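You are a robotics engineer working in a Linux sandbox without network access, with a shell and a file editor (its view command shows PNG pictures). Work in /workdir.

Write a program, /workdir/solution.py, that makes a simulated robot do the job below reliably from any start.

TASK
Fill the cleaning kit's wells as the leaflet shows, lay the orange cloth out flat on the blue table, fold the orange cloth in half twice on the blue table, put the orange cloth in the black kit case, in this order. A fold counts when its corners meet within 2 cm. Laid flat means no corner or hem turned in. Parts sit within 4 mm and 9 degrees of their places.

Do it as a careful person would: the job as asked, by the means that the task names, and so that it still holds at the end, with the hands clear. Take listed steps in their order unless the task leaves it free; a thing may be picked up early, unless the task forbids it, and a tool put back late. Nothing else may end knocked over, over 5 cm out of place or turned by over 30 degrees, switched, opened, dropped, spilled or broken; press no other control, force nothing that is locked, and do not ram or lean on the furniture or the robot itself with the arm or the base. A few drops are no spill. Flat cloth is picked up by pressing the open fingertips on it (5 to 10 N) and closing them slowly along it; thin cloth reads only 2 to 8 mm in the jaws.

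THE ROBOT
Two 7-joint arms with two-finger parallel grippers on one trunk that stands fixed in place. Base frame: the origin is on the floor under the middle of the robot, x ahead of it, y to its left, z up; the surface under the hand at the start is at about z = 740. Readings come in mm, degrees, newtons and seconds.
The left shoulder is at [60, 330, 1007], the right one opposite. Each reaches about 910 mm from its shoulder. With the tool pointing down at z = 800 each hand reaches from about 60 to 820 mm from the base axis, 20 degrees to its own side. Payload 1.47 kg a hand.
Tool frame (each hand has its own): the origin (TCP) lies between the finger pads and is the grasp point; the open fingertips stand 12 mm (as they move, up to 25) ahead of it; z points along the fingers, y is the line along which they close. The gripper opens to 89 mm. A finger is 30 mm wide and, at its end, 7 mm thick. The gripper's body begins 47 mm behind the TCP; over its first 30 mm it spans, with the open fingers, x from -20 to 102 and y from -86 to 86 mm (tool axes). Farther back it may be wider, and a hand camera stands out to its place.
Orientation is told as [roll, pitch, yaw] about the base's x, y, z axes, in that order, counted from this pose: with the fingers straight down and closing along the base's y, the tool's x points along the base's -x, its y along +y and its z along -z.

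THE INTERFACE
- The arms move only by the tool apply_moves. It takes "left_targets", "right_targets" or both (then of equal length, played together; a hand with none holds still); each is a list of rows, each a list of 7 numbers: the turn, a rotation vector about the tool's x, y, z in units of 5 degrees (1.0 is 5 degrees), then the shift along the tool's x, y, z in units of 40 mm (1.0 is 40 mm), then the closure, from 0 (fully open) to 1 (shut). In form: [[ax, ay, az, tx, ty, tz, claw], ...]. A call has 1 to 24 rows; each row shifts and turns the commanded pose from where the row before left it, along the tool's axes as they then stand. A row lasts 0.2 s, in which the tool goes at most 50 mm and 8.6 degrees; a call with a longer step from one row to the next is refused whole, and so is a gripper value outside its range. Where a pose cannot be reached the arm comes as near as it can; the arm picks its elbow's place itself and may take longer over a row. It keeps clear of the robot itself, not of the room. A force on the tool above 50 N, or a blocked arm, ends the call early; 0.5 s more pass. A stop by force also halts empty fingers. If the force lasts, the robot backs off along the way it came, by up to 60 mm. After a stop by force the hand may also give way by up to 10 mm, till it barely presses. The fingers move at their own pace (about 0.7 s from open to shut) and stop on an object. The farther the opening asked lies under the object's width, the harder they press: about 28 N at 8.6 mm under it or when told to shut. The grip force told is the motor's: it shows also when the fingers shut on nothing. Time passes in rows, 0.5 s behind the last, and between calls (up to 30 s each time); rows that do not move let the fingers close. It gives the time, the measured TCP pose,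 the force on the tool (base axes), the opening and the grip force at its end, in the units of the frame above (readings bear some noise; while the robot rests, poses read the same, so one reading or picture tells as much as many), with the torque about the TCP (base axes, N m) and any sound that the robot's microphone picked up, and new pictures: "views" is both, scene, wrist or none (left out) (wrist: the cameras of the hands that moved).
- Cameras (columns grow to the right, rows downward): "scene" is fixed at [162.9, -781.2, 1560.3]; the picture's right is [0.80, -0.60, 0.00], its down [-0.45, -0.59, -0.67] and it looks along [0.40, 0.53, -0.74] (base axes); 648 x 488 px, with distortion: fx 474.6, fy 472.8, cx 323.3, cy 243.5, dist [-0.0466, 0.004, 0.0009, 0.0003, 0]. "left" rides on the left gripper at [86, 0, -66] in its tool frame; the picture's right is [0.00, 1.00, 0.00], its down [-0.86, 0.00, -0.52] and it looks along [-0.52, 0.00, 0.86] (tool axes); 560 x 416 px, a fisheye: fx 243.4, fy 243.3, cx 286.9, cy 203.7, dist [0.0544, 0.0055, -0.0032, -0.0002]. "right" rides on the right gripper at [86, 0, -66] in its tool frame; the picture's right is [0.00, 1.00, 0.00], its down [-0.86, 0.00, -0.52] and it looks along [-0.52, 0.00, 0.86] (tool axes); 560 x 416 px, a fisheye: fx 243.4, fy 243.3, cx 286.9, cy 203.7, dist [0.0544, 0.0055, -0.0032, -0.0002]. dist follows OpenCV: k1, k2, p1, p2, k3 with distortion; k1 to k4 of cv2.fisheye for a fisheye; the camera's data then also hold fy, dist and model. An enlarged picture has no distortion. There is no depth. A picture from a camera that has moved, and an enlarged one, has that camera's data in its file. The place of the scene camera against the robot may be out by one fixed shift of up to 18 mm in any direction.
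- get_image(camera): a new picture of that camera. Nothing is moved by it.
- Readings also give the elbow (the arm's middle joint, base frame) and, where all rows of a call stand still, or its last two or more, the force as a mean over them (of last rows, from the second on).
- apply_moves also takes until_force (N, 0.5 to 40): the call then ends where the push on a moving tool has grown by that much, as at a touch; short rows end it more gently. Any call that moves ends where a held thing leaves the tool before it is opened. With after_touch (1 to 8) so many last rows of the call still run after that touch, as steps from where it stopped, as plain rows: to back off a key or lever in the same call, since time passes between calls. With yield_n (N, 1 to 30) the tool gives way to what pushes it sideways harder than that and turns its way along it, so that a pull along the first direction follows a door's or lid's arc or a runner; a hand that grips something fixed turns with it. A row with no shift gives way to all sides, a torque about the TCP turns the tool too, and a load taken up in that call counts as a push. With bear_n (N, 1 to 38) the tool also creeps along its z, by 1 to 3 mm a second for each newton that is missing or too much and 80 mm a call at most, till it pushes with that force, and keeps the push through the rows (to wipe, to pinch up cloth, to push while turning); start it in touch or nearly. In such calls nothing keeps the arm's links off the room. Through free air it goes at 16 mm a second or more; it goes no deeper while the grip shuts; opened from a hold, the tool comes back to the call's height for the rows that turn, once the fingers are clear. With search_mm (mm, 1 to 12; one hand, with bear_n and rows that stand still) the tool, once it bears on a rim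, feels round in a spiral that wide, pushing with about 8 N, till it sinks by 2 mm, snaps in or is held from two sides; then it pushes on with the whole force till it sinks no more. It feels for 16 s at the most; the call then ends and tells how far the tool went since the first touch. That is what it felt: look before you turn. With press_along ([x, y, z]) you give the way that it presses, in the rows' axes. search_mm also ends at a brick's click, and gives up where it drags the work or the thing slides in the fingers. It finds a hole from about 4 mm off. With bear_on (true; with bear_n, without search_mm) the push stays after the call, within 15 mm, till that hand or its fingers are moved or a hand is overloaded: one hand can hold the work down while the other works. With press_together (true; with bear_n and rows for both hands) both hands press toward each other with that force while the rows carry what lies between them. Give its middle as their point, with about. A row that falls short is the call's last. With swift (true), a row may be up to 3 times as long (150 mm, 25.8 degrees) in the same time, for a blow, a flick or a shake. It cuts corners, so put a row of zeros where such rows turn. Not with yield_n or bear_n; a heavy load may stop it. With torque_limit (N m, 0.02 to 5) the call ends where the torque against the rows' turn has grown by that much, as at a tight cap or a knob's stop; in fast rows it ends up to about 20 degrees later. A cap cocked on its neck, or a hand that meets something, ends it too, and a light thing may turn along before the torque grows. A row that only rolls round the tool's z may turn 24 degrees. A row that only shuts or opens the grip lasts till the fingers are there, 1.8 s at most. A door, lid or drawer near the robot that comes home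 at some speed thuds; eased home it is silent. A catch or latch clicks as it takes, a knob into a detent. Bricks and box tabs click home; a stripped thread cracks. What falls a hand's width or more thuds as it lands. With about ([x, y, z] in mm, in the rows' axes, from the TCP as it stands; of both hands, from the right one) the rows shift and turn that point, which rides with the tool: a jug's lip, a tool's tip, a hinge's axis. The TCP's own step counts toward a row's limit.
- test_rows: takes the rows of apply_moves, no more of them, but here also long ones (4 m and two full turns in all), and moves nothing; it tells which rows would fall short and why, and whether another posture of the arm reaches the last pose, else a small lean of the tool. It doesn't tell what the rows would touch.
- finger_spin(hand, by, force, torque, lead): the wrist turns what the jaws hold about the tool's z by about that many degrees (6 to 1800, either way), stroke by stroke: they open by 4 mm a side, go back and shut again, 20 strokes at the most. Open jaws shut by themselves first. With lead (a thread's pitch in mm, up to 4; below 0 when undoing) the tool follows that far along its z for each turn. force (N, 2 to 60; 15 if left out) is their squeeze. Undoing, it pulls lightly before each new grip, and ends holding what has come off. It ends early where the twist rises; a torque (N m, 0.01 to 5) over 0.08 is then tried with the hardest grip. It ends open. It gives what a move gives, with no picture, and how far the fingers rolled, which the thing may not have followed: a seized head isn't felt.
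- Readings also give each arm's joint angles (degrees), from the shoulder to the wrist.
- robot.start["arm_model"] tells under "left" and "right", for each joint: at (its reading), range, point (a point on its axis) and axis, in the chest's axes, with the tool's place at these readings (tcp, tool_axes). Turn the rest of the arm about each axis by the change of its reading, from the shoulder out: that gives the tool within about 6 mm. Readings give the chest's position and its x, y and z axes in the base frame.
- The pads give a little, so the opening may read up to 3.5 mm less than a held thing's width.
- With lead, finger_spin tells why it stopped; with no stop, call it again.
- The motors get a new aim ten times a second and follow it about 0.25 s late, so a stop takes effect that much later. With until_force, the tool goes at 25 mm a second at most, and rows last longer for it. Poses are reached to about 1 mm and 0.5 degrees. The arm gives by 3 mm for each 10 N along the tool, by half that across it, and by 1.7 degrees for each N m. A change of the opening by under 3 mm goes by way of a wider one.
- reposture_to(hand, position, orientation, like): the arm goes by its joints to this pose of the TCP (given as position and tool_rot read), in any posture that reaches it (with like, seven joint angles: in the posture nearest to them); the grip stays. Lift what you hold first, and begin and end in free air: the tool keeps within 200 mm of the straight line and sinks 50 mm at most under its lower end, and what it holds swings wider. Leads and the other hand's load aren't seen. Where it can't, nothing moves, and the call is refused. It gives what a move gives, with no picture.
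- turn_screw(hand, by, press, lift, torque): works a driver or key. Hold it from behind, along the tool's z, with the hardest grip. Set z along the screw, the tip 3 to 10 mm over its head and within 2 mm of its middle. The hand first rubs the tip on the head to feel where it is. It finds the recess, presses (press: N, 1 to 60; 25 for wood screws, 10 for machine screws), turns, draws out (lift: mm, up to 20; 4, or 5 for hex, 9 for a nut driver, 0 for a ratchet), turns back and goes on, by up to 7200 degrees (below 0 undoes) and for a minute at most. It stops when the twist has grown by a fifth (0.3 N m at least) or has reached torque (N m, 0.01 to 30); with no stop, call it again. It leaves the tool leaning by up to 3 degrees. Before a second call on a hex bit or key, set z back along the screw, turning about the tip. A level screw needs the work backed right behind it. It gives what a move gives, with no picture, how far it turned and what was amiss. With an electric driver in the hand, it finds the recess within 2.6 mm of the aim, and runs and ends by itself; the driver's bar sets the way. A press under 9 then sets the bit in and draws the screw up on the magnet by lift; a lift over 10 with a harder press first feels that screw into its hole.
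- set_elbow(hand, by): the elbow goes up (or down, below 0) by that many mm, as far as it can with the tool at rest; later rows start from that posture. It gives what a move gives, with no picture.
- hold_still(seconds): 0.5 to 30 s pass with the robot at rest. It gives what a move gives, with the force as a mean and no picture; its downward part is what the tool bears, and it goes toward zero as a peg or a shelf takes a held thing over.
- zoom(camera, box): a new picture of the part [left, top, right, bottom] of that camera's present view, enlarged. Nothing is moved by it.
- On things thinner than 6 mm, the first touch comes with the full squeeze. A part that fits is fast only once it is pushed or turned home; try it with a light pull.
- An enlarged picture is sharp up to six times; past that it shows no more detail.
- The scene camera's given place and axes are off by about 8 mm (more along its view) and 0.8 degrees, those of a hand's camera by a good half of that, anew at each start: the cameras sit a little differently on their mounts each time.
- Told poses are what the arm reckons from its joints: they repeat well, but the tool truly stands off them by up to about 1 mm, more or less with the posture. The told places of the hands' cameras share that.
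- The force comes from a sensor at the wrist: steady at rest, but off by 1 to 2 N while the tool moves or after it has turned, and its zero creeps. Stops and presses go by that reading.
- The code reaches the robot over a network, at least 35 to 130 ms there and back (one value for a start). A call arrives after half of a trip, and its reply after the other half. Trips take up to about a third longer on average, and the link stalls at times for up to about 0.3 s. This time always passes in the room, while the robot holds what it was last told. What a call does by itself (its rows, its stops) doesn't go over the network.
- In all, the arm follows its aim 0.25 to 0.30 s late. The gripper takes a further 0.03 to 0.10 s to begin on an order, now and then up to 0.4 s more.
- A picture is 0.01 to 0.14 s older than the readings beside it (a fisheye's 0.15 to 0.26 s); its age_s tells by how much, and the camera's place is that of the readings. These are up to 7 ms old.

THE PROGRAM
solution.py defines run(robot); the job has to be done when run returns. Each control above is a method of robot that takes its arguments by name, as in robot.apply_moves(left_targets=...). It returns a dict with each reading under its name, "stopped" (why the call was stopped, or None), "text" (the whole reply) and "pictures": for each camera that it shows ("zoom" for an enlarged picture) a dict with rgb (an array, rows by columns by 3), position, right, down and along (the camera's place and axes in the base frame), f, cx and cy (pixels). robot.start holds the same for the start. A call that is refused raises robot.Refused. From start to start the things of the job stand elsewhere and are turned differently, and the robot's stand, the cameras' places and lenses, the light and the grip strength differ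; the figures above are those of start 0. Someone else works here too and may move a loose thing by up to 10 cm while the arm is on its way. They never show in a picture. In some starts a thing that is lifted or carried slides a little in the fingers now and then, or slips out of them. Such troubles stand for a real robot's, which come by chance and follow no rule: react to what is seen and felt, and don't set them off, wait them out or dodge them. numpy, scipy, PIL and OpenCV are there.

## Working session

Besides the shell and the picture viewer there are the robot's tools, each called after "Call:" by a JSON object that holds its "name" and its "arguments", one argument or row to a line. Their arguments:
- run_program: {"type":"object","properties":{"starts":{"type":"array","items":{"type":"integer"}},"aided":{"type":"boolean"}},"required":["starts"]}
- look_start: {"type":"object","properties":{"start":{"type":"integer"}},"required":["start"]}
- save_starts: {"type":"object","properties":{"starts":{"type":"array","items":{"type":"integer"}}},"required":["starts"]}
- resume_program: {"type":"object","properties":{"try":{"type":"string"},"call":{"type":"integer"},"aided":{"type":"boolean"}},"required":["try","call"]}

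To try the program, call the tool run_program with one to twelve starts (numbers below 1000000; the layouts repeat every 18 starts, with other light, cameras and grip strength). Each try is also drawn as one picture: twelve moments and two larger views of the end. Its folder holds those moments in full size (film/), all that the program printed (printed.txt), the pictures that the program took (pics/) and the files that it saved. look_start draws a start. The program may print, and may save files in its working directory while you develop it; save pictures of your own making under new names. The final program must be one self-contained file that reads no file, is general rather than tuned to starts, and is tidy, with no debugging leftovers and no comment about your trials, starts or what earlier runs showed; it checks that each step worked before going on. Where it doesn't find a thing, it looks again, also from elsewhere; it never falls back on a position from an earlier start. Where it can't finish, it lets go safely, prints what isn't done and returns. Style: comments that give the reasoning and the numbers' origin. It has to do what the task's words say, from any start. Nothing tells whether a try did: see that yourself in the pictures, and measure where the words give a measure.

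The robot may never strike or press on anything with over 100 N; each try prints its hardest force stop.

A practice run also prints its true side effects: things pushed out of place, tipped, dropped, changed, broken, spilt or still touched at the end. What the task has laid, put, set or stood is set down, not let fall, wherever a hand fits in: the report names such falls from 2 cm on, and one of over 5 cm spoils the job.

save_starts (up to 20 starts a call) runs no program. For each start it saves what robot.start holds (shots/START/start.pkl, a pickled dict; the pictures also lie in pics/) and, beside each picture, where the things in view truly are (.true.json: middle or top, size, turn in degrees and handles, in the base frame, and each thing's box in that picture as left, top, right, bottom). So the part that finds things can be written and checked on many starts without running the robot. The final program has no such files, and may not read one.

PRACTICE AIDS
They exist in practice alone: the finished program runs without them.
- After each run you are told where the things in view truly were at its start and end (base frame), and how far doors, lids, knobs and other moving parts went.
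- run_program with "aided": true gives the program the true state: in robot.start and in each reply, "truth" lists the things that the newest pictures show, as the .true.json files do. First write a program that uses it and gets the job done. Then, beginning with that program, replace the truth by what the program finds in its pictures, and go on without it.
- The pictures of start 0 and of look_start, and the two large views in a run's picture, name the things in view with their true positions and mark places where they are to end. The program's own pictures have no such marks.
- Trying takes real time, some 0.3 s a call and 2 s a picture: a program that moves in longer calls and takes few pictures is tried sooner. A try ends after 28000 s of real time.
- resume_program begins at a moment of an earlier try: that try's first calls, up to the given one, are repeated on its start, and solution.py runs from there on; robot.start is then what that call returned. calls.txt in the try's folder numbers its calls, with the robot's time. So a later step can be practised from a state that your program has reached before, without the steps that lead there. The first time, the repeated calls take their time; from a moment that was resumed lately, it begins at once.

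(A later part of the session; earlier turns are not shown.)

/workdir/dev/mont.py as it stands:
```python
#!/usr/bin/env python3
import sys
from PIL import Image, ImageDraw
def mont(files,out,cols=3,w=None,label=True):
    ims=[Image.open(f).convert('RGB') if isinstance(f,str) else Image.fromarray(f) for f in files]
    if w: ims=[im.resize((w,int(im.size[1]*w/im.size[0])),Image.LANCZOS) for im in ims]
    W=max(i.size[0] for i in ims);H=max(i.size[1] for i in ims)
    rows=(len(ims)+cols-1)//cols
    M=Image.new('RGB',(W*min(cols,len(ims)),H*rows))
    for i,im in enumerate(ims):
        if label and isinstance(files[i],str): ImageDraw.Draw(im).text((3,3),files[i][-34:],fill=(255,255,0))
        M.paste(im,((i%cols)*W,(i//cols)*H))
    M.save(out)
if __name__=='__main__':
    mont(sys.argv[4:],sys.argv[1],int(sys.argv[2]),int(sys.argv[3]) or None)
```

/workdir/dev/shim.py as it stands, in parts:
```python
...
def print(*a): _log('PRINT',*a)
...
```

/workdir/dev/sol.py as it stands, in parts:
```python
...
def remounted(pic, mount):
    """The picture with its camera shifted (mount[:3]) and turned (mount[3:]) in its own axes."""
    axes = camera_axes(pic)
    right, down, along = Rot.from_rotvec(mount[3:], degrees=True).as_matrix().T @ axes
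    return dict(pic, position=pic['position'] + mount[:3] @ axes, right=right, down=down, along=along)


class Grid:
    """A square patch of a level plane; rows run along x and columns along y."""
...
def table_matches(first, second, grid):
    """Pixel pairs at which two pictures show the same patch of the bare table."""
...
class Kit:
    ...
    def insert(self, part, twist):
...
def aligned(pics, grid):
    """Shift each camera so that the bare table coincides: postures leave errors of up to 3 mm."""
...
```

```bash
cd /workdir && cat src/p3_kit.py
```

```text
# --------------------------------------------------------------------------------- kit

# The kit's sizes were triangulated from wrist pictures. The case's frame has its origin in
# the middle of the case and its first axis pointing from the tray to the wells.
CASE_HALF = np.array([140.0, 102.0])
TRAY_MIDDLE, TRAY_HALF = np.array([-36.0, 0.0]), 97.0
INSERT_MIDDLE, INSERT_HALF = np.array([100.5, 0.0]), np.array([38.0, 100.0])
FLOOR_Z, INSERT_Z, RIM_Z = TABLE_Z + 4, TABLE_Z + 28, TABLE_Z + 30

# half: of its footprint. grip: the TCP's height over its foot, which keeps the fingertips
# above the insert. mark: the colour that tells it from afar, with that patch's least and
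# greatest area and its height. top: the colour and area of the patch in the middle of its top.
Part = namedtuple('Part', 'name round half height grip well mark mark_area mark_height top top_area')
PARTS = (  # in the leaflet's order
    Part('solvent bottle', True, (17, 17), 87, 61, (102, 62), 'cap blue', (140, 600), 81, 'cap blue', 250),
    Part('swab tube', True, (11.5, 11.5), 82, 63, (102, 2), 'amber', (110, 1900), 35, 'dark', 410),
    Part('reel cleaner', False, (28, 14), 72, 62, (102, -60), 'green', (800, 6000), 36, 'white', 270),
)


def outline(middle, half, is_round=False):
    """Points some 4 mm apart round a circle or rectangle, and the outward normals there."""
    if is_round:
        normals = direction(np.arange(0, 360, 12))
        return middle + normals * half[0], normals
    points, normals = [], []
    for normal in direction(np.arange(0, 360, 90)):
        length = abs(left_of(normal)) @ half - 4
        for along in np.arange(-length, length + 1, 4):
            points.append(middle + normal * half + along * left_of(normal))
            normals.append(normal)
    return np.array(points), np.array(normals)


class Case(namedtuple('Case', 'xy yaw')):
    def point(self, local):
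        return self.xy + turned(local, self.yaw)

    def distance(self, points):
        """How far the points lie outside the case."""
        return norm(np.maximum(abs(turned(points - self.xy, -self.yaw)) - CASE_HALF, 0))

    def fitted(self, pics, reach, only=None):
        """Fit the pale insert's edges, or with the yaw kept the rim of one part's well only."""
        rims = [outline(np.array(p.well), np.add(p.half, 0.6), p.round) for p in ([only] if only else PARTS)]
        edges = [(p, -n) for p, n in rims] + ([] if only else [outline(INSERT_MIDDLE, INSERT_HALF)])
        local, darkward = (np.concatenate(e) for e in zip(*edges))
        case = self
        for span in (reach, reach / 2, 2.5):
            steps = np.arange(-span, span, 0.25)
            points, normals = case.point(local), turned(darkward, case.yaw)
            lines = at(points[:, None] + steps[:, None] * normals[:, None], INSERT_Z)
            pale = np.concatenate([map_coordinates(pic['rgb'].min(2).astype(float),
                                                   project(pic, lines).T[::-1], order=1, mode='nearest').T
                                   for pic in pics])
            drop = -gaussian_filter1d(pale, 2, order=1) / 0.25
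            clear = drop.max(1) > 10  # grey levels per mm; the grain makes less than half of that
            if clear.mean() < 0.3:
                return None
            lever = np.radians(np.sum(left_of(points - case.xy) * normals, 1)) * (only is None)
            effect = np.tile(np.column_stack([normals, lever]), (len(pics), 1))[clear]
            found = steps[drop.argmax(1)][clear]
            change = robust_fit(lambda c: np.append(effect @ c - found, 0.01 * c), np.zeros(3))
            case = Case(case.xy + change[:2], case.yaw + change[2])
        return case if np.sum(abs(effect @ change - found) < 1.5) > 0.35 * len(clear) else None


def find_case(pics, centre):
    """Match a dark tray beside a pale insert, with table all round, at every place and yaw."""
    grid = Grid(centre, 400, 4.0)
    seen = np.maximum(sum(grid.seen(pic, INSERT_Z).astype(np.float32) for pic in pics), 1)
    shares = [sum(grid.share(pic, colour, INSERT_Z) for pic in pics) / seen
              for colour in ('dark', 'white', 'table')]
    best, case = 0.2, None
    for yaw in range(0, 360, 5):
        local = turned(Grid((0, 0), 200, grid.cell).xy, -yaw)
        outside = np.max(abs(local) - CASE_HALF, -1)
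        zones = (np.all(abs(local - TRAY_MIDDLE) < TRAY_HALF, -1),
                 np.all(abs(local - INSERT_MIDDLE) < INSERT_HALF, -1), (outside > 4) & (outside < 24))
        score = np.prod([cv2.filter2D(share, -1, zone / zone.sum(), borderType=cv2.BORDER_CONSTANT)
                         for share, zone in zip(shares, zones)], 0)
        if score.max() > best:
            best, case = score.max(), Case(grid.xy.reshape(-1, 2)[score.argmax()], yaw)
    return case and case.fitted(pics, 14)


def find_mark(pics, part):
    """Triangulate the part's mark. The drawings on the leaflet are too small to pass for it."""
    sightings = []
    for number, pic in enumerate(pics):
        mask = cv2.morphologyEx(coloured(pic['rgb'], part.mark).astype(np.uint8), cv2.MORPH_OPEN, disc(1))
        _, _, stats, middles = cv2.connectedComponentsWithStats(cv2.morphologyEx(mask, cv2.MORPH_CLOSE, disc(5)))
        for label in np.argsort(-stats[1:, cv2.CC_STAT_AREA])[:6] + 1:
            way = rays(pic, middles[label])
            solid_angle = stats[label, cv2.CC_STAT_AREA] * (way @ pic['along']) ** 3 / pic['f'] ** 2
            sightings.append((number, pic['position'], np.eye(3) - np.outer(way, way), solid_angle))
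    best, mark = 0.0, None
    for group in (*combinations(sightings, 2), *combinations(sightings, 3)):
        numbers, origins, across, solid_angles = (np.array(column) for column in zip(*group))
        if len(set(numbers)) < len(group):
            continue
        point = np.linalg.lstsq(across.sum(0), np.einsum('nij,nj->i', across, origins), rcond=None)[0]
        miss = norm(np.einsum('nij,nj->ni', across, point - origins)).max()
        areas = solid_angles * norm(point - origins) ** 2
        fits = (miss < 10 and -5 < point[2] - TABLE_Z < 125 and areas.min() > 0.2 * part.mark_area[0]
                and part.mark_area[0] < areas.max() < part.mark_area[1])
        score = np.sqrt(areas).sum() * (1 - miss / 30)
        if fits and score > best:
            best, mark = score, point
    return mark


def patch_near(grid, mask, xy, area):
    """The middle and the heading of the nearest patch of about that area, if there is one."""
    count, labels, stats, _ = cv2.connectedComponentsWithStats(mask.astype(np.uint8))
    patches = [grid.xy[labels == label] for label in range(1, count)
               if 0.55 < stats[label, cv2.CC_STAT_AREA] * grid.cell ** 2 / area < 2.2]
    if not patches:
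        return None
    points = min(patches, key=lambda p: norm(p.mean(0) - xy))
    return points.mean(0), heading(np.linalg.eigh(np.cov(points.T))[1][:, 1])


class Table:
    """Where the table top is free: places that some picture shows bare or under the cloth."""

    def __init__(self, pics):
        self.grid = Grid((550, 50), 640, 4.0)
        self.free = np.zeros(self.grid.xy.shape[:2], bool)
        self.add(pics)

    def add(self, pics):
        for pic in pics:
            self.free |= self.grid.share(pic, 'table') + self.grid.share(pic, 'orange') > 0.5

    def clearance(self, case):
        """A map of the distance to the table's edge and the leaflet; case and parts don't count."""
        free = (self.free | (case.distance(self.grid.xy) < 20)).astype(np.uint8)
        free = cv2.morphologyEx(cv2.medianBlur(free, 5), cv2.MORPH_CLOSE, disc(10))
        return cv2.distanceTransform(free, cv2.DIST_L2, 5) * self.grid.cell


class Kit:
    """Stands the three parts in their wells with the right hand."""
    HAND = 'right'
    SEARCH = np.array([(560, -180), (520, -360), (560, 20), (660, -220)], float)  # covers its reach

    def __init__(self, arms, eyes, table):
        self.arms, self.eyes, self.table = arms, eyes, table
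        self.case, self.marks = None, {}

    def survey(self):
        """Find the case and the parts afresh, since any of them may have been moved."""
        pics, case, self.marks = [], None, {}
        for centre in self.SEARCH:
            pics = pics[-2:] + self.eyes.views(self.HAND, centre, 330)
            self.table.add(pics[-3:])
            case = case or find_case(pics[-3:], centre)
            for part in PARTS:
                mark = None if part in self.marks else find_mark(pics, part)
                if mark is not None:
                    self.marks[part] = mark
            if case and len(self.marks) == len(PARTS):
                break
        if not case:
            raise Setback('the kit case is not to be seen')
        self.case = case

    def seated(self, part):
        return part in self.marks and norm(self.marks[part][:2] - self.case.point(part.well)) < 18

    def fill(self):
        for _ in range(12):
            self.survey()
            missing = [part for part in PARTS if not self.seated(part)]
            found = [part for part in missing if part in self.marks]
            if not found:
                break
            try:
                self.insert(found[0], self.pick(found[0]))
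            except Setback as setback:
                print(f'{found[0].name}: {setback}')
                self.put_back(found[0])
        if missing:
            raise Setback('not in its well: ' + ', '.join(part.name for part in missing))

    def top(self, part, xy):
        """The middle and heading of the part's top, as the camera sees it from where it is."""
        z = self.foot(xy) + part.height
        pic, grid = self.eyes.shot(self.HAND, square(xy, 45, z)), Grid(xy, 45, 0.3)
        mask = cv2.morphologyEx(grid.share(pic, part.top, z), cv2.MORPH_OPEN, disc(8)) > 0.5
        found = patch_near(grid, mask, xy, part.top_area)
        if not found:
            raise Setback('it is no longer where it was seen')
        return found

    def still_there(self, part, xy):
        """Whether the part's colour shows where it should, and hardly anywhere else near by."""
        levels = (self.foot(xy), self.foot(xy) + part.height)
        pic = self.eyes.shot(self.HAND, np.vstack([square(xy, 45, z) for z in levels]))
        ring = outline(xy, [norm(part.half)], True)[0]
        hull = cv2.convexHull(project(pic, np.vstack([at(ring, z) for z in levels])).astype(np.int32))
        mask = coloured(pic['rgb'], part.mark)
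        inside = cv2.fillConvexPoly(np.zeros(mask.shape, np.uint8), hull, 1) & mask
        return inside.mean() > max(0.003, 0.7 * mask.mean())

    def foot(self, xy):
        """The height of what a part at xy stands on."""
        if self.case.distance(xy) > 0:
            return TABLE_Z
        on_insert = turned(xy - self.case.xy, -self.case.yaw)[0] > INSERT_MIDDLE[0] - INSERT_HALF[0]
        return INSERT_Z if on_insert else FLOOR_Z

    def room(self, part, xy, yaw, gap):
        """How much room the hand has there, counted up to 20 mm."""
        # In the hand's own plan: the knuckles stand 30 outside the pads, the camera 102 to one side.
        knuckles = xy + turned(outline(np.zeros(2), np.array([15, gap / 2 + 30]))[0], yaw)
        body = xy + turned([(-102, 20), (-102, -20), (45, 0)], yaw)
        room = self.table.grid.read(self.table.clearance(self.case), np.vstack([knuckles, body])).min()
        for other, mark in self.marks.items():
            if other != part:
                room = min(room, norm(knuckles - mark[:2]).min() - other.half[0])
        return min(room, 20.0)

    def pick(self, part):
        """Lift the part. Gives the hand's yaw against the part's long side."""
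        arms, hand = self.arms, self.HAND
        xy = self.marks[part][:2]
        foot = self.foot(xy)
        for _ in range(3):  # from straight above, an error of height doesn't shift the top
            arms.travel({hand: self.eyes.over(hand, xy, foot - TABLE_Z + 225, tilt=0)})
            before, (xy, long_side) = xy, self.top(part, xy)
            if norm(xy - before) < 6:
                break
        # Each grip is a yaw and the width that it closes on; the jaws open 9 mm wider a side.
        if part.round:
            grips = [(yaw, 2 * part.half[0]) for yaw in range(75, 286, 15)]
        else:
            grips = [(180 + wrap(long_side + turn, 180), 2 * half) for turn, half in zip((90, 0), part.half)]
        yaw, width = max(grips, key=lambda g: self.room(part, xy, g[0], g[1] + 18) - abs(g[0] - 180) / 40 - g[1] / 8)
        arms.travel({hand: pose(at(xy, foot + part.height + 38), yaw)}, gaps={hand: width + 18})
        if not self.still_there(part, xy):
            raise Setback('it was moved')
        arms.move({hand: pose(at(xy, foot + part.grip), yaw)}, step=10, until_force=6)
        arms.grip({hand: 0})
        if abs(arms.gap(hand) - width + 1) > 5:
            arms.grip({hand: width + 18})
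            raise Setback('the fingers did not close on it')
        arms.move({hand: arms.shifted(hand, z=TABLE_Z + 105 - foot)}, step=25)  # clears the seated bottle by 14
        return yaw - long_side

    def insert(self, part, twist):
        arms, hand = self.arms, self.HAND

        def yaw():
            return 180.0 if part.round else 180 + wrap(self.case.yaw + twist + 45, 180) - 45

        for _ in range(3):
            well = self.case.point(part.well)
            above = self.eyes.over(hand, well, 0, yaw(), tilt=0)
            above[2] = TABLE_Z + 105 + part.grip
            arms.move({hand: above}, step=30)
            pic = self.eyes.shot(hand, square(well, 110, INSERT_Z))
            case = self.case.fitted([pic], 10)
            case = case and case.fitted([pic], 3, only=part)
            if not case:
                raise Setback('the case is no longer where it was seen')
            self.case = case
            if norm(case.point(part.well) - well) < 6:
                break
        well = self.case.point(part.well)
        arms.move({hand: [pose(at(well, above[2]), yaw()), pose(at(well, INSERT_Z + part.grip + 16), yaw())]}, step=25)
        home = FLOOR_Z + part.grip
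        for _ in range(8):
            free = arms.torque(hand)
            arms.feel({hand: pose(at(well, home - 12), yaw())}, step=3, until_force=4)
            arms.grip({hand: 0}, rows=4, bear_n=7)
            if arms.tcp(hand)[2] < home + 12:
                return self.let_go()
            # It stands on the rim. The torque tells on which side, and the play is about 1.5 mm.
            contact = left_of((arms.torque(hand) - free)[:2])
            well = well - 1.3 * unit(contact)
            arms.move({hand: pose(at(well, arms.tcp(hand)[2] + 6), yaw())})
        raise Setback('it did not go into its well')

    def let_go(self):
        self.arms.grip({self.HAND: self.arms.gap(self.HAND) + 14})
        self.arms.move({self.HAND: self.arms.shifted(self.HAND, z=70)}, step=20)

    def put_back(self, part):
        """After a setback, stand what the hand still holds where it came from."""
        arms, hand = self.arms, self.HAND
        if arms.opening[hand] < 1 and arms.gap(hand) > 10:
            xy, yaw = self.marks[part][:2], arms.pose(hand)[3]
            z = self.foot(xy) + part.grip
            arms.travel({hand: pose(at(xy, z + 25), yaw)}, height=TABLE_Z + 105 + part.grip, step=30)
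            arms.feel({hand: pose(at(xy, z - 10), yaw)}, step=3, until_force=4)
            self.let_go()
```

```bash
cd /workdir && cat build.sh dev/B dev/shim.py dev/watch.py dev/x.py dev/e2.py dev/e3.py dev/C dev/L; nproc; ls runs | tail -30
```

```text
#!/bin/bash
cd /workdir; cat src/p[1-5]_*.py > dev/sol.py
if [ "$1" = final ]; then cp dev/sol.py solution.py; else cat dev/sol.py $1 dev/shim.py > solution.py; fi
python3 -m py_compile solution.py; python3 -m pyflakes dev/sol.py 2>/dev/null; wc -l dev/sol.py
#!/bin/bash
cd /workdir; cat dev/x.py $1 > dev/_e.py; ./build.sh dev/_e.py; date


# ---- development shim (not part of the final file)
import os as _os, pickle as _pickle, sys as _sys, time as _time, traceback as _tb, builtins as _bi
_LOG=None; _N=[0]; _TRUTH={}; _CALL=[0]
def _log(*a):
    global _LOG
    _LOG=_LOG or open('log.txt','a'); _bi.print(*a,file=_LOG,flush=True)
def print(*a): _log('PRINT',*a)
def _f(v,n=0): return np.round(np.asarray(v,float),n).tolist() if n else [int(round(x)) for x in np.ravel(v)]
def _keep(name,obj):
    _os.makedirs('my',exist_ok=True); _pickle.dump(obj,open(f'my/{_CALL[0]:03d}_{name}.pkl','wb'))
def _snap(name,rgb):
    _os.makedirs('my',exist_ok=True); cv2.imwrite(f'my/{_CALL[0]:03d}_{name}.jpg',np.ascontiguousarray(rgb[...,::-1]))
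class _Spy:
    def __init__(s,r): s._r=r; s.start=r.start; s.Refused=r.Refused
    def __getattr__(s,name):
        fn=getattr(s._r,name)
        def call(**k):
            who='>'.join([f.name for f in _tb.extract_stack()[:-1] if f.filename.endswith('solution.py') and f.name not in('run','play','feel','move','call','wrapped','<module>','<lambda>','<listcomp>')][-3:])
            try: r=fn(**k)
            except Exception as e: _log('REFUSED',who,name,e); raise
            _CALL[0]+=1
            t=''
            for x in r.get('truth',[]):
                if 'centre' not in x: continue
                v=(_f(x['own_corners']),x.get('lies_open')) if 'own_corners' in x else (_f(x['centre']),x.get('yaw'),x.get('tilt'))
                old=_TRUTH.get(x['name']); _TRUTH[x['name']]=dict(x,v=v,call=_CALL[0])
                if old and old['v']!=v: t+=f" |{x['name'][:6]} {v}"
            if 'left_position' in r:
                hs=[h for h in HANDS if h+'_targets' in k or k.get('hand')==h]
                o={a:b for a,b in k.items() if a in('until_force','bear_n','search_mm')}
                ex=[l.replace('the force on the tool changed by as much as was asked','touch').split('; the comm')[0][:260] for l in r['text'].split('\n') if l and not l.startswith(('left_','right_','left joints','right joints','chest','clock','truth'))]
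                _log(_CALL[0],r['clock'],who,o or '',*[f"{h[0]}{_f(r[h+'_position'])}{_f(r[h+'_tool_rot'])} g{r[h+'_finger_gap']} F{_f(r[h+'_ft_force'])}"+(str(r[h+'_torque']) if 'insert' in who else '') for h in hs],ex or '',t)
            elif t: _log(_CALL[0],who,t)
            return r
        return call
def _watch(owner,name,after):
    fn=owner[name] if isinstance(owner,dict) else getattr(owner,name)
    def wrapped(*a,**k):
        r=fn(*a,**k)
        try: after(r,*a,**k)
        except Exception: _log('WATCH',_tb.format_exc())
        return r
    if isinstance(owner,dict): owner[name]=wrapped
    else: setattr(owner,name,wrapped)
_run=run
def run(robot):
    exec(open('/workdir/dev/watch.py').read(),globals())
    try: _run(_Spy(robot))
    except Exception: _log("CRASH",_tb.format_exc()[-700:].replace("\n"," ¦ "))
    _log('END')
def _w(r,s):
    _log('SURVEY case',_f(s.case.xy,1),round(s.case.yaw,1),{p.name[:4]:_f(m) for p,m in s.marks.items()},[int(s.seated(p)) for p in PARTS])
_watch(Kit,'survey',_w)
def _w(r,s,part,xy):
    t=_TRUTH.get(part.name); _log('TOP',part.name,_f(r[0],1),round(r[1],1),t and (_f(r[0]-t['centre'][:2],1),round(wrap(r[1]-t['yaw'],180),1)))
_watch(Kit,'top',_w)
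def _w(r,s): _log('CAL',{h:(_f(s.mount[h],2),_f(s.gain[h],2)) for h in HANDS}); _keep('cal',(s.mount,s.gain))
_watch(Eyes,'calibrate',_w)
_sys.path.insert(0,'/workdir/dev')
exec(open('/workdir/dev/draw.py').read(),globals())
def _w(r,s,pics,grid):
    t=_TRUTH.get('orange cloth'); _keep('shape',(pics,grid.xy[len(grid.xy)//2,len(grid.xy)//2].copy(),len(grid.xy)//2,t))
    _snap('shape',draw_shape(s,pics,t))
    K=np.array(t['own_corners'])[:,:2] if t else np.zeros((4,2)); q=s.quad()
    _log('SHAPE area %.3f'%(s.area/SIDE**2),t and t['lies_open'],'corners',[(_f(c.xy),round(c.quality,2).item(),int(norm(K-c.xy).argmin()),int(norm(K-c.xy).min())) for c in s.corners()[:5]],'sides',_f(norm(q-np.roll(q,1,0))),'lack',_f([-s.depth(c) for c in q]))
_watch(Shape,'__init__',_w)
def _w(r,s,*a): _log('PLACE',s.place)
_watch(Cloth,'__init__',_w)

def true_corners(arms=None):
    t=_TRUTH['orange cloth']; K=np.array(t['own_corners'],float); m=K.mean(0)
    return K
def side_pic(arms,eyes,hand,xy,yaw,name,half=110,dist=230,h=130):
    # oblique close-up: camera stands toward -direction(yaw) ... looks along direction(yaw)
    q=eyes.over(hand,np.asarray(xy[:2])-dist*direction(yaw),h+60,yaw,tilt=-15)
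    arms.travel({hand:q},gaps={hand:89})
    _snap(name,eyes.shot(hand,square(xy,half))['rgb'])
def scene_pic(robot,xy,name,half=170,z=TABLE_Z):
    p=robot.get_image(camera='scene')['pictures']['scene'] if 'SC' not in globals() else SC
    globals()['SC']=p
    px=project(dict(p,model=None),np.vstack([square(xy,half),square(xy,half*0.5,z)]))
    box=[int(v) for v in (*np.clip(px.min(0),0,[600,440]),*np.clip(px.max(0),20,[648,488]))]
    _snap(name,robot.zoom(camera='scene',box=box)['pictures']['zoom']['rgb'])
def ridge(arms,grips,gap):
    goals={h:pose(at(xy,TABLE_Z+12+tip_length(gap)),yaw) for h,(xy,yaw) in grips.items()}
    arms.travel({h:q+[0,0,20,0,0,0] for h,q in goals.items()},gaps=dict.fromkeys(grips,gap))
    arms.move(goals,step=10)
    arms.grip(dict.fromkeys(grips,gap),rows=8,bear_n=6)
    arms.grip(dict.fromkeys(grips,0),rows=12,bear_n=7)
    arms.grip(dict.fromkeys(grips,0))
def restore(robot,name):
    import glob
    arms=Arms(robot); eyes=Eyes(arms)
    eyes.mount,eyes.gain,free,case=_pickle.load(open(glob.glob(f'/workdir/runs/{name}/my/*ctx.pkl')[0],'rb'))
    table=Table([]); table.free=free
    return arms,eyes,Cloth(arms,eyes,table,Case(*case),np.array([500.,100.]))
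def old_shape(name,call):
    pics,c,half,t=_pickle.load(open(f'/workdir/runs/{name}/my/{call:03d}_shape.pkl','rb')); return Shape(pics,Grid(c,half))
def variant():
    import fcntl
    with open('/workdir/dev/queue','r+') as f:
        fcntl.flock(f,fcntl.LOCK_EX); L=f.read().strip().split('\n'); f.seek(0); f.truncate(); f.write('\n'.join(L[1:]))
    _log('VARIANT',L[0]); return eval('dict('+L[0]+')')

def run(robot):
    arms = Arms(robot)
    eyes = Eyes(arms)
    pics = eyes.calibrate()
    table = Table(pics['left'] + pics['right'])
    kit = Kit(arms, eyes, table)
    kit.survey()
    seen = [cloth_in(pic, table.grid) for pic in pics['left']]
    cloth = Cloth(arms, eyes, table, kit.case, np.mean([s[0] for s in seen if s], 0))
    _keep('ctx',(eyes.mount,eyes.gain,table.free,tuple(kit.case)))
    cloth.lay_by_one(cloth.look())
    cloth.lay_by_two(cloth.best_pair(cloth.look()))
    s=cloth.look()
    if s.is_spread() and s.blunt_corners():
        cloth.smooth(s.blunt_corners()); s=cloth.look()
    if s.is_spread():
        cloth.fold_once(s)
        cloth.fold_again(cloth.look(half=210,height=330))
        cloth.look(half=150,height=300)

def fold2(self,shape,off=62,high=12,short=36,lean=0,bite=36,arc=75,iron=1,**_):
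    arms, hand = self.arms, 'left'
    far_left, near_left, near_right, far_right = shape.quad()
    start, goal = (far + off * unit(near - far) for far, near in ((far_left, near_left), (far_right, near_right)))
    way = unit(goal - start); yaw = heading(way) + 270
    self.pinch({hand: (Spot(start, way), yaw)}, lean=5, bite=bite)
    a0, b0 = start + bite * way, goal - short * way
    path = [by_tips(hand, a0 + (b0 - a0) * (1 - np.cos(a)) / 2, arc * np.sin(a) + high * a / np.pi, yaw, -way*lean*a/np.pi)
           for a in np.linspace(0, np.pi, 13)[1:]]
    self.carry({hand: path}, step=18)
    self.where = (far_right + near_right) / 2 - way * SIDE / 4
    self.release({hand: way}, gap=50, stroke=0)
    if iron:
        for o in (off,25):
            e=far_right+o*unit(near_right-far_right)
            arms.move({hand:[by_tips(hand,e-way*60,60,yaw),by_tips(hand,e-way*60,18,yaw)]},gaps={hand:0})
            arms.move({hand:by_tips(hand,e-way*8,15,yaw)},step=8)
            arms.grip({hand:0},rows=8,bear_n=8)
            arms.move({hand: arms.shifted(hand, z=60)}, step=20)
def stow_spine(self,shape,gap=65,bite2=58,**_):
    arms,hand=self.arms,'right'
    self.park('left')
    FL,NL,NR,FR=shape.quad(); mid=(FL+NL)/2; inward=unit((NR+FR)/2-mid); yaw=heading(inward)+450
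    self.pinch({hand:(Spot(mid,inward),yaw)},gap=gap,bite=bite2)
    tray=self.case.point(TRAY_MIDDLE); way=direction(-90)
    c=mid+inward*bite2
    self.carry({hand:[by_tips(hand,c,13,yaw),by_tips(hand,tray-way*230,13,180)]},step=15,turn=7)
    self.carry({hand:[by_tips(hand,tray+way*d,z,180) for d,z in((-160,15),(-125,43),(-65,43),(0,30),(46-(bite2-36),18))]},step=12)
    self.where=tray
    self.release({hand:way},gap=40,stroke=0)
def stow_corner(self,shape,gap=65,bite2=55,**_):
    arms,hand=self.arms,'right'
    self.park('left')
    spot=shape.square_corners()[1]; yaw=heading(spot.inward)+90+180
    self.pinch({hand:(spot,yaw)},gap=gap,bite=bite2)
    tray=self.case.point(TRAY_MIDDLE); way=direction(-135)
    c=spot.xy+spot.inward*bite2
    self.carry({hand:[by_tips(hand,c,13,yaw),by_tips(hand,tray-direction(-105)*230,13,345)]},step=15,turn=7)
    self.carry({hand:[by_tips(hand,tray+direction(a)*d,z,450+a) for a,d,z in((-107,-170,15),(-110,-135,43),(-118,-65,43),(-130,0,33),(-135,105-bite2+8,18))]},step=12)
    self.where=tray
    self.release({hand:way},gap=36,stroke=0)
def run(robot):
    v=variant(); arms,eyes,cloth=restore(robot,v['run'])
    fold2(cloth,old_shape(v['run'],v['call']),**v)
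    s=cloth.look(half=150,height=300)
    globals()['stow_'+v['stow']](cloth,s,**v)
    cloth.look('right',half=150,height=330)
#!/bin/bash
# C run pattern : only calls where the cloth moved, compact
/workdir/dev/L $1 "${2:-.}" 900 | sed -E 's/\|(solv|swab|reel|black)[^|]*//g; s/\{[^}]*\} //; s/, /,/g; s/\|orange//; s/ F\[[^]]*\]//g; s/ +/ /g' | cut -c1-${3:-220}
#!/bin/bash
# L run pattern
sed -E 's/\["(left|right) joints allow[^"]*"\]//; s/"(left|right) joints allow[^"]*",? ?//g' /workdir/runs/$1/log.txt | grep -E "${2:-.}" | cut -c1-${3:-260}
2
022_start1
022_start10
022_start11
022_start2
022_start3
022_start4
022_start5
022_start6
022_start7
022_start8
022_start9
023_start1
024_start108
024_start111
024_start114
025_start109
025_start110
025_start114
025_start119
026_start13
027_start0
027_start11
027_start12
027_start17
027_start3
027_start5
027_start7
027_start9
028_start17
029_start17
```

```bash
cd /workdir && dev/C 027_start9 . 300 | tail -12; ls runs/027_start9/pics | tail -8; dev/C 027_start12 . 500 | tail -4; ls runs/027_start12/pics | tail -8; dev/C 025_start119 'PRINT|TOP|SURVEY' | head -20; ls runs/025_start119/pics | head -60 | tr '\n' ' '
```

```text
CAL {'left': ([3.92,3.78,-5.22,-0.07,0.27,-0.03],[0.98,0.93,0.89]),'right': ([-2.04,-0.68,-1.31,-0.14,-0.2,-0.08],[1.05,1.03,0.99])}
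18 27.8 survey>views>travel r[490,-58,1106][0,13,180] g88.8 
20 30.1 survey>views>travel r[342,-181,1091][0,27,-180] g88.8 
22 32.3 survey>views>travel r[491,-302,1106][0,13,-180] g88.8 
SURVEY case [389.2,-139.6] 269.9 [0,0,0]
PLACE [418. 230.]
24 37.2 look>park>travel r[399,-379,1020][0,0,90] g88.8 
25 41.9 look>views>travel l[436,210,1106][0,13,-180] g88.8 
27 44.1 look>views>travel l[289,332,1092][0,27,180] g88.8 
29 46.3 look>views>travel l[435,454,1108][0,13,-180] g88.8 
CRASH Traceback (most recent call last): ¦ File "solution.py",line 1234,in run ¦ try: _run(_Spy(robot)) ¦ ~~~~^^^^^^^^^^^^^ ¦ File "solution.py",line 1176,in run ¦ cloth.lay_by_one(cloth.look()) ¦ ~~~~~~~~~~^^ ¦ File "solution.py",line 916,in look ¦ shape = Shape(aligned(pics,grid),grid) ¦ File "sol
END
026_zoom.json
026_zoom.png
030_zoom.json
030_zoom.png
033_zoom.json
033_zoom.png
035_zoom.json
035_zoom.png
27 41.5 look>views>travel l[404,234,1092][0,27,180] g88.8 
29 43.7 look>views>travel l[554,354,1106][0,13,180] g88.8 
END
026_zoom.json
026_zoom.png
030_zoom.json
030_zoom.png
033_zoom.json
033_zoom.png
035_zoom.json
035_zoom.png
SURVEY case [443.2,-246.7] 1.1 [0,0,0]
TOP solvent bottle [543.7,53.7] -141.8 ([0.7,-0.3],-54.8)
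SURVEY case [443.8,-245.4] 1.1 [1,0,0]
TOP swab tube [616.6,93.4] 94.2 ([0.6,-0.6],-51.8)
PRINT swab tube: it was moved
SURVEY case [444.2,-246.2] 1.1 [1,0,0]
TOP swab tube [616.9,95.1] 96.4 ([0.9,1.1],-49.6)
TOP swab tube [617.3,93.9] 103.0 ([1.3,-0.1],-43.0)
PRINT swab tube: it was moved
SURVEY case [443.5,-246.8] 1.1 [1,0,0]
TOP swab tube [617.9,95.9] 101.9 ([1.9,1.9],-44.1)
TOP swab tube [617.1,93.7] 97.0 ([1.1,-0.3],-49.0)
PRINT swab tube: it was moved
SURVEY case [443.8,-246.5] 1.1 [1,0,0]
TOP swab tube [617.0,95.4] 94.9 ([1.0,1.4],-51.1)
TOP swab tube [616.9,93.6] 104.4 ([0.9,-0.4],-41.6)
PRINT swab tube: it was moved
SURVEY case [443.9,-246.2] 1.0 [1,0,0]
TOP swab tube [617.3,96.4] 98.6 ([1.3,2.4],-47.4)
TOP swab tube [617.1,93.4] 99.3 ([1.1,-0.6],-46.7)
000_left.json 000_left.png 000_right.json 000_right.png 000_scene.json 000_scene.png 002_left.json 002_left.png 003_right.json 003_right.png 008_zoom.json 008_zoom.png 009_zoom.json 009_zoom.png 011_zoom.json 011_zoom.png 012_zoom.json 012_zoom.png 015_zoom.json 015_zoom.png 016_zoom.json 016_zoom.png 018_zoom.json 018_zoom.png 019_zoom.json 019_zoom.png 022_zoom.json 022_zoom.png 024_zoom.json 024_zoom.png 026_zoom.json 026_zoom.png 029_zoom.json 029_zoom.png 031_zoom.json 031_zoom.png 038_zoom.json 038_zoom.png 046_zoom.json 046_zoom.png 049_zoom.json 049_zoom.png 051_zoom.json 051_zoom.png 054_zoom.json 054_zoom.png 056_zoom.json 056_zoom.png 058_zoom.json 058_zoom.png 061_zoom.json 061_zoom.png 063_zoom.json 063_zoom.png 066_zoom.json 066_zoom.png 068_zoom.json 068_zoom.png 070_zoom.json 070_zoom.png 
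```

```bash
cd /workdir && python3 dev/mont.py pics/a.png 4 400 runs/027_start9/pics/0{30,33,35}_zoom.png runs/025_start119/pics/058_zoom.png runs/027_start12/pics/0{30,33,35}_zoom.png runs/025_start119/pics/056_zoom.png; cat runs/027_start9/pics/030_zoom.json; cat dev/draw.py dev/t4.py
```

```text
{"position": [505.5, 210.3, 1189.7], "right": [-0.0003, -1.0, 0.0021], "down": [-0.9509, 0.0009, 0.3096], "along": [-0.3096, -0.0018, -0.9509], "f": 341.6, "cx": 415.7, "cy": 462.3, "age_s": 0.175}def draw_shape(s,pics,t,half=240):
    c=(s.xy.min(0)+s.xy.max(0))/2; g=Grid(c,half); im=np.ascontiguousarray(g.draw(pics[-1])[::-1,::-1])
    def px(p): return (int(round(c[1]+half-p[1])),int(round(c[0]+half-p[0])))
    for p,h in zip(s.xy[::2],s.height[::2]):
        cv2.circle(im,px(p),1,(0,255,0) if h<2.5 else (255,255,0) if h<5 else (255,0,0) if h<12 else (255,0,255),-1)
    for k in s.corners()[:5]:
        if k.quality>0.05:
            cv2.line(im,px(k.xy),px(k.xy+k.inward*38),(0,0,0),1); cv2.putText(im,'%d'%(k.quality*100),px(k.xy-k.inward*18+[-5,10]),0,0.55,(0,0,0),2)
    if t:
        for i,k in enumerate(t['own_corners']):
            cv2.circle(im,px(k),5,(255,255,255),1); cv2.putText(im,str(i),px(np.array(k[:2])+[4,-6]),0,0.5,(255,255,255),1)
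    return im
import sys,pickle,glob; sys.path.insert(0,'dev')
from sol import *
exec(open('dev/draw.py').read())
from mont import mont
ims=[]
for f in sorted(sum([glob.glob(p) for p in sys.argv[1:]],[])):
    pics,c,half,t=pickle.load(open(f,'rb')); s=Shape(pics,Grid(c,half)); K=np.array(t['own_corners'])[:,:2]
    print(f[5:],'%.2f'%(s.area/SIDE**2),[(round(k.quality,2).item(),int(norm(K-k.xy).argmin()),int(norm(K-k.xy).min()),k.along) for k in s.corners()[:5] if k.quality>0.03])
    ims.append(draw_shape(s,pics,t))
mont(ims[:12],'pics/a.png',4,400)
```

View /workdir/pics/a.png

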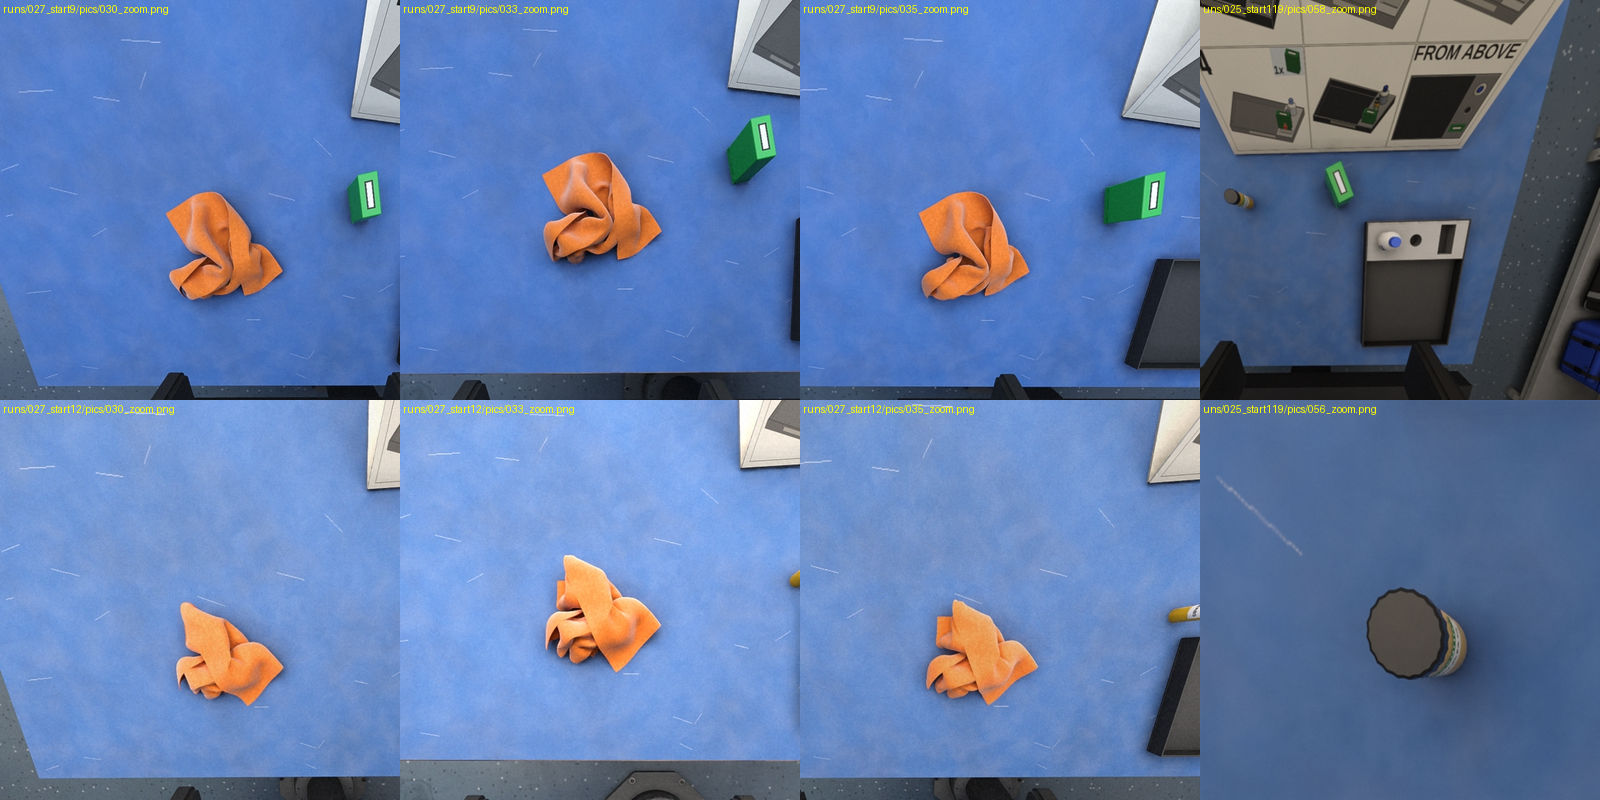

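```bash
cd /workdir && cat > dev/t5.py <<'E'
import sys,pickle,glob,json; sys.path.insert(0,'dev')
from sol import *
def load(run,n,hand='left'):
    d=json.load(open(f'runs/{run}/pics/{n:03d}_zoom.json')); d={k:np.array(v) if isinstance(v,list) else v for k,v in d.items()}
    d['rgb']=cv2.imread(f'runs/{run}/pics/{n:03d}_zoom.png')[...,::-1]
    m,g=pickle.load(open(glob.glob(f'runs/{run}/my/*cal.pkl')[0],'rb'))
    d['rgb']=np.clip(d['rgb']*g[hand],0,255).astype(np.uint8)
    return remounted(d,m[hand])
if __name__=='__main__':
  for run,c in (('027_start9',(505,332)),('027_start12',(623,234))):
    pics=[load(run,n) for n in (30,33,35)]; g=Grid(c,330)
    print([len(table_matches(a,b,g)) for a,b in combinations(pics,2)])
    al=aligned(pics,g)
    for a,b in zip(pics,al): print(np.round(a['position']),np.round(b['position']-a['position'],1),np.round(b['along']-a['along'],3))
E
python3 dev/t5.py; dev/C 025_start119 . 200 | sed -n 20,45p;  python3 dev/mont.py pics/a.png 4 400 runs/025_start119/pics/0{31,54,56,58}_zoom.png
```

```text
[384, 375, 368]
[ 504.  206. 1196.] [-148.8  117.8 -453.2] [ 0. -0. -0.]
[ 333.  329. 1195.] [  21.2   -3.7 -452.5] [ 0. -0. -0.]
[ 503.  451. 1198.] [-148.1 -125.7 -455.1] [-0. -0.  0.]
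[383, 378, 383]
[ 620.  116. 1188.] [-141.2  125.4 -446.1] [-0.  0.  0.]
[ 450.  237. 1188.] [  28.     5.3 -446.2] [ 0. -0. -0.]
[ 622.  358. 1187.] [-143.  -115.4 -445.4] [-0. -0.  0.]
33 42.3 fill>insert r[546,-183,845][0,0,180] g33.8[-0.04,-0.01,0.0] 
34 44.5 fill>insert r[546,-182,827][0,0,180] g33.8[0.03,0.01,-0.01] ['stopped in row 8 (right hand): touch'] 
35 45.9 fill>insert>grip r[546,-182,815][0,0,-180] g33.8[0.13,0.05,0.0] 
36 46.9 insert>let_go>grip r[546,-183,816][0,0,180] g47.5[0.03,0.0,0.0] 
37 48.2 fill>insert>let_go r[545,-183,886][0,0,-180] g47.5[0.02,0.01,-0.01] 
38 50.6 survey>views>travel r[491,-303,1106][0,13,180] g88.5 
40 52.6 survey>views>travel r[344,-180,1091][0,27,180] g88.5 
42 54.9 survey>views>travel r[491,-58,1106][0,13,-180] g88.5 
SURVEY case [443.8,-245.4] 1.1 [1,0,0]
44 58.0 fill>pick>travel r[524,64,935][-1,2,180] g88.5 ['right hand out of reach,approached as far as the arm can: row 7 (row 7: the arm would meet the other arm; short by 43.0 mm and 2.0 degrees)'] 
TOP swab tube [616.6,93.4] 94.2 ([0.6,-0.6],-51.8)
46 59.3 fill>pick>travel r[526,64,933][-1,3,-180] g72.6 ['right hand out of reach,approached as far as the arm can: row 2 (row 2: the arm would meet the other arm; short by 26.0 mm and 7.0 degrees)'] 
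PRINT swab tube: it was moved
48 62.0 survey>views>travel r[491,-55,1109][1,12,-180] g88.9 
50 64.0 survey>views>travel r[343,-181,1091][0,27,180] g88.9 
52 66.0 survey>views>travel r[492,-303,1106][0,13,180] g88.9 
SURVEY case [444.2,-246.2] 1.1 [1,0,0]
54 70.0 fill>pick>travel r[529,67,907][-1,1,180] g88.9 ['right hand out of reach,approached as far as the arm can: row 11 (row 11: the arm would meet the other arm; short by 22.0 mm and 1.0 degrees)']
TOP swab tube [616.9,95.1] 96.4 ([0.9,1.1],-49.6)
56 71.0 fill>pick>travel r[529,68,907][-1,1,180] g88.9 ['right hand out of reach,approached as far as the arm can: row 2 (row 2: the arm would meet the other arm; short by 29.0 mm and 1.0 degrees)'] 
TOP swab tube [617.3,93.9] 103.0 ([1.3,-0.1],-43.0)
58 72.6 fill>pick>travel r[530,68,907][-1,1,-180] g73.0 ['right hand out of reach,approached as far as the arm can: row 2 (row 2: the arm would meet the other arm; short by 23.0 mm and 7.0 degrees)'] 
PRINT swab tube: it was moved
60 75.4 survey>views>travel r[492,-56,1109][1,13,-180] g88.9 
62 77.5 survey>views>travel r[343,-180,1090][0,27,180] g88.9 
64 79.6 survey>views>travel r[491,-303,1107][0,13,180] g88.9 
```

```bash
cd /workdir && ls shots | tr '\n' ' '; python3 - <<'E'
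import json,glob
for s in range(18):
    f=glob.glob(f'shots/{s}/pics/*scene.true.json')
    if not f: continue
    t=json.load(open(f[0])); t=t if isinstance(t,list) else t.get('things',t)
    d={x['name']:x for x in t}
    if s==0: print(list(d)); print(d['orange cloth'])
    print(s,[(k[:6],[round(v) for v in (x.get('centre') or x.get('top'))[:2]]) for k,x in d.items() if k in('blue table','black kit case','orange cloth') or 'leaf' in k])
E
```

```text
0 1 10 11 12 13 14 15 16 17 2 3 4 5 6 7 8 9 ['solvent bottle', 'swab tube', 'reel cleaner', 'orange cloth', 'blue table', 'black kit case']
{'name': 'orange cloth', 'centre': [622.0, 219.0, 757.0], 'corners': [[582.0, 122.0, 753.0], [704.0, 207.0, 754.0], [682.0, 321.0, 741.0], [572.0, 295.0, 746.0]], 'top_z': 794.0, 'own_corners': [[572.0, 295.0, 746.0], [615.0, 216.0, 741.0], [558.0, 186.0, 757.0], [682.0, 321.0, 741.0]], 'lies_open': 0.26, 'box': [209, 135, 265, 177]}
0 [('orange', [622, 219]), ('blue t', [680, 50]), ('black ', [490, -240])]
1 [('orange', [458, 291]), ('blue t', [630, 50]), ('black ', [440, -204])]
2 [('orange', [570, 229]), ('blue t', [680, 100]), ('black ', [490, -190]), ('leafle', [875, -181])]
3 [('orange', [508, 220]), ('blue t', [680, 0]), ('black ', [490, -254])]
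4 [('orange', [490, 271]), ('blue t', [630, 50]), ('black ', [440, -204])]
5 [('orange', [603, 328]), ('blue t', [680, 50]), ('black ', [490, -204])]
6 [('orange', [637, 254]), ('blue t', [680, 50]), ('black ', [490, -204])]
7 [('orange', [560, 223]), ('blue t', [630, 0]), ('black ', [440, -290]), ('leafle', [827, -327])]
8 [('orange', [477, 284]), ('blue t', [580, 50]), ('black ', [390, -240]), ('leafle', [783, -254])]
9 [('orange', [485, 337]), ('blue t', [580, 150]), ('black ', [390, -104])]
10 [('orange', [464, 319]), ('blue t', [580, 150]), ('black ', [390, -104])]
11 [('orange', [465, 390]), ('blue t', [580, 150]), ('black ', [444, -245])]
12 [('orange', [608, 244]), ('blue t', [730, 50]), ('black ', [540, -204])]
13 [('orange', [532, 209]), ('blue t', [680, 0]), ('black ', [490, -254])]
14 [('orange', [613, 298]), ('blue t', [680, 50]), ('black ', [490, -204])]
15 [('orange', [497, 243]), ('blue t', [630, 50]), ('black ', [440, -204])]
16 [('orange', [487, 211]), ('blue t', [630, 0]), ('black ', [440, -290]), ('leafle', [850, -186])]
17 [('orange', [522, 184]), ('blue t', [630, 0]), ('black ', [440, -290]), ('leafle', [791, -152])]
```

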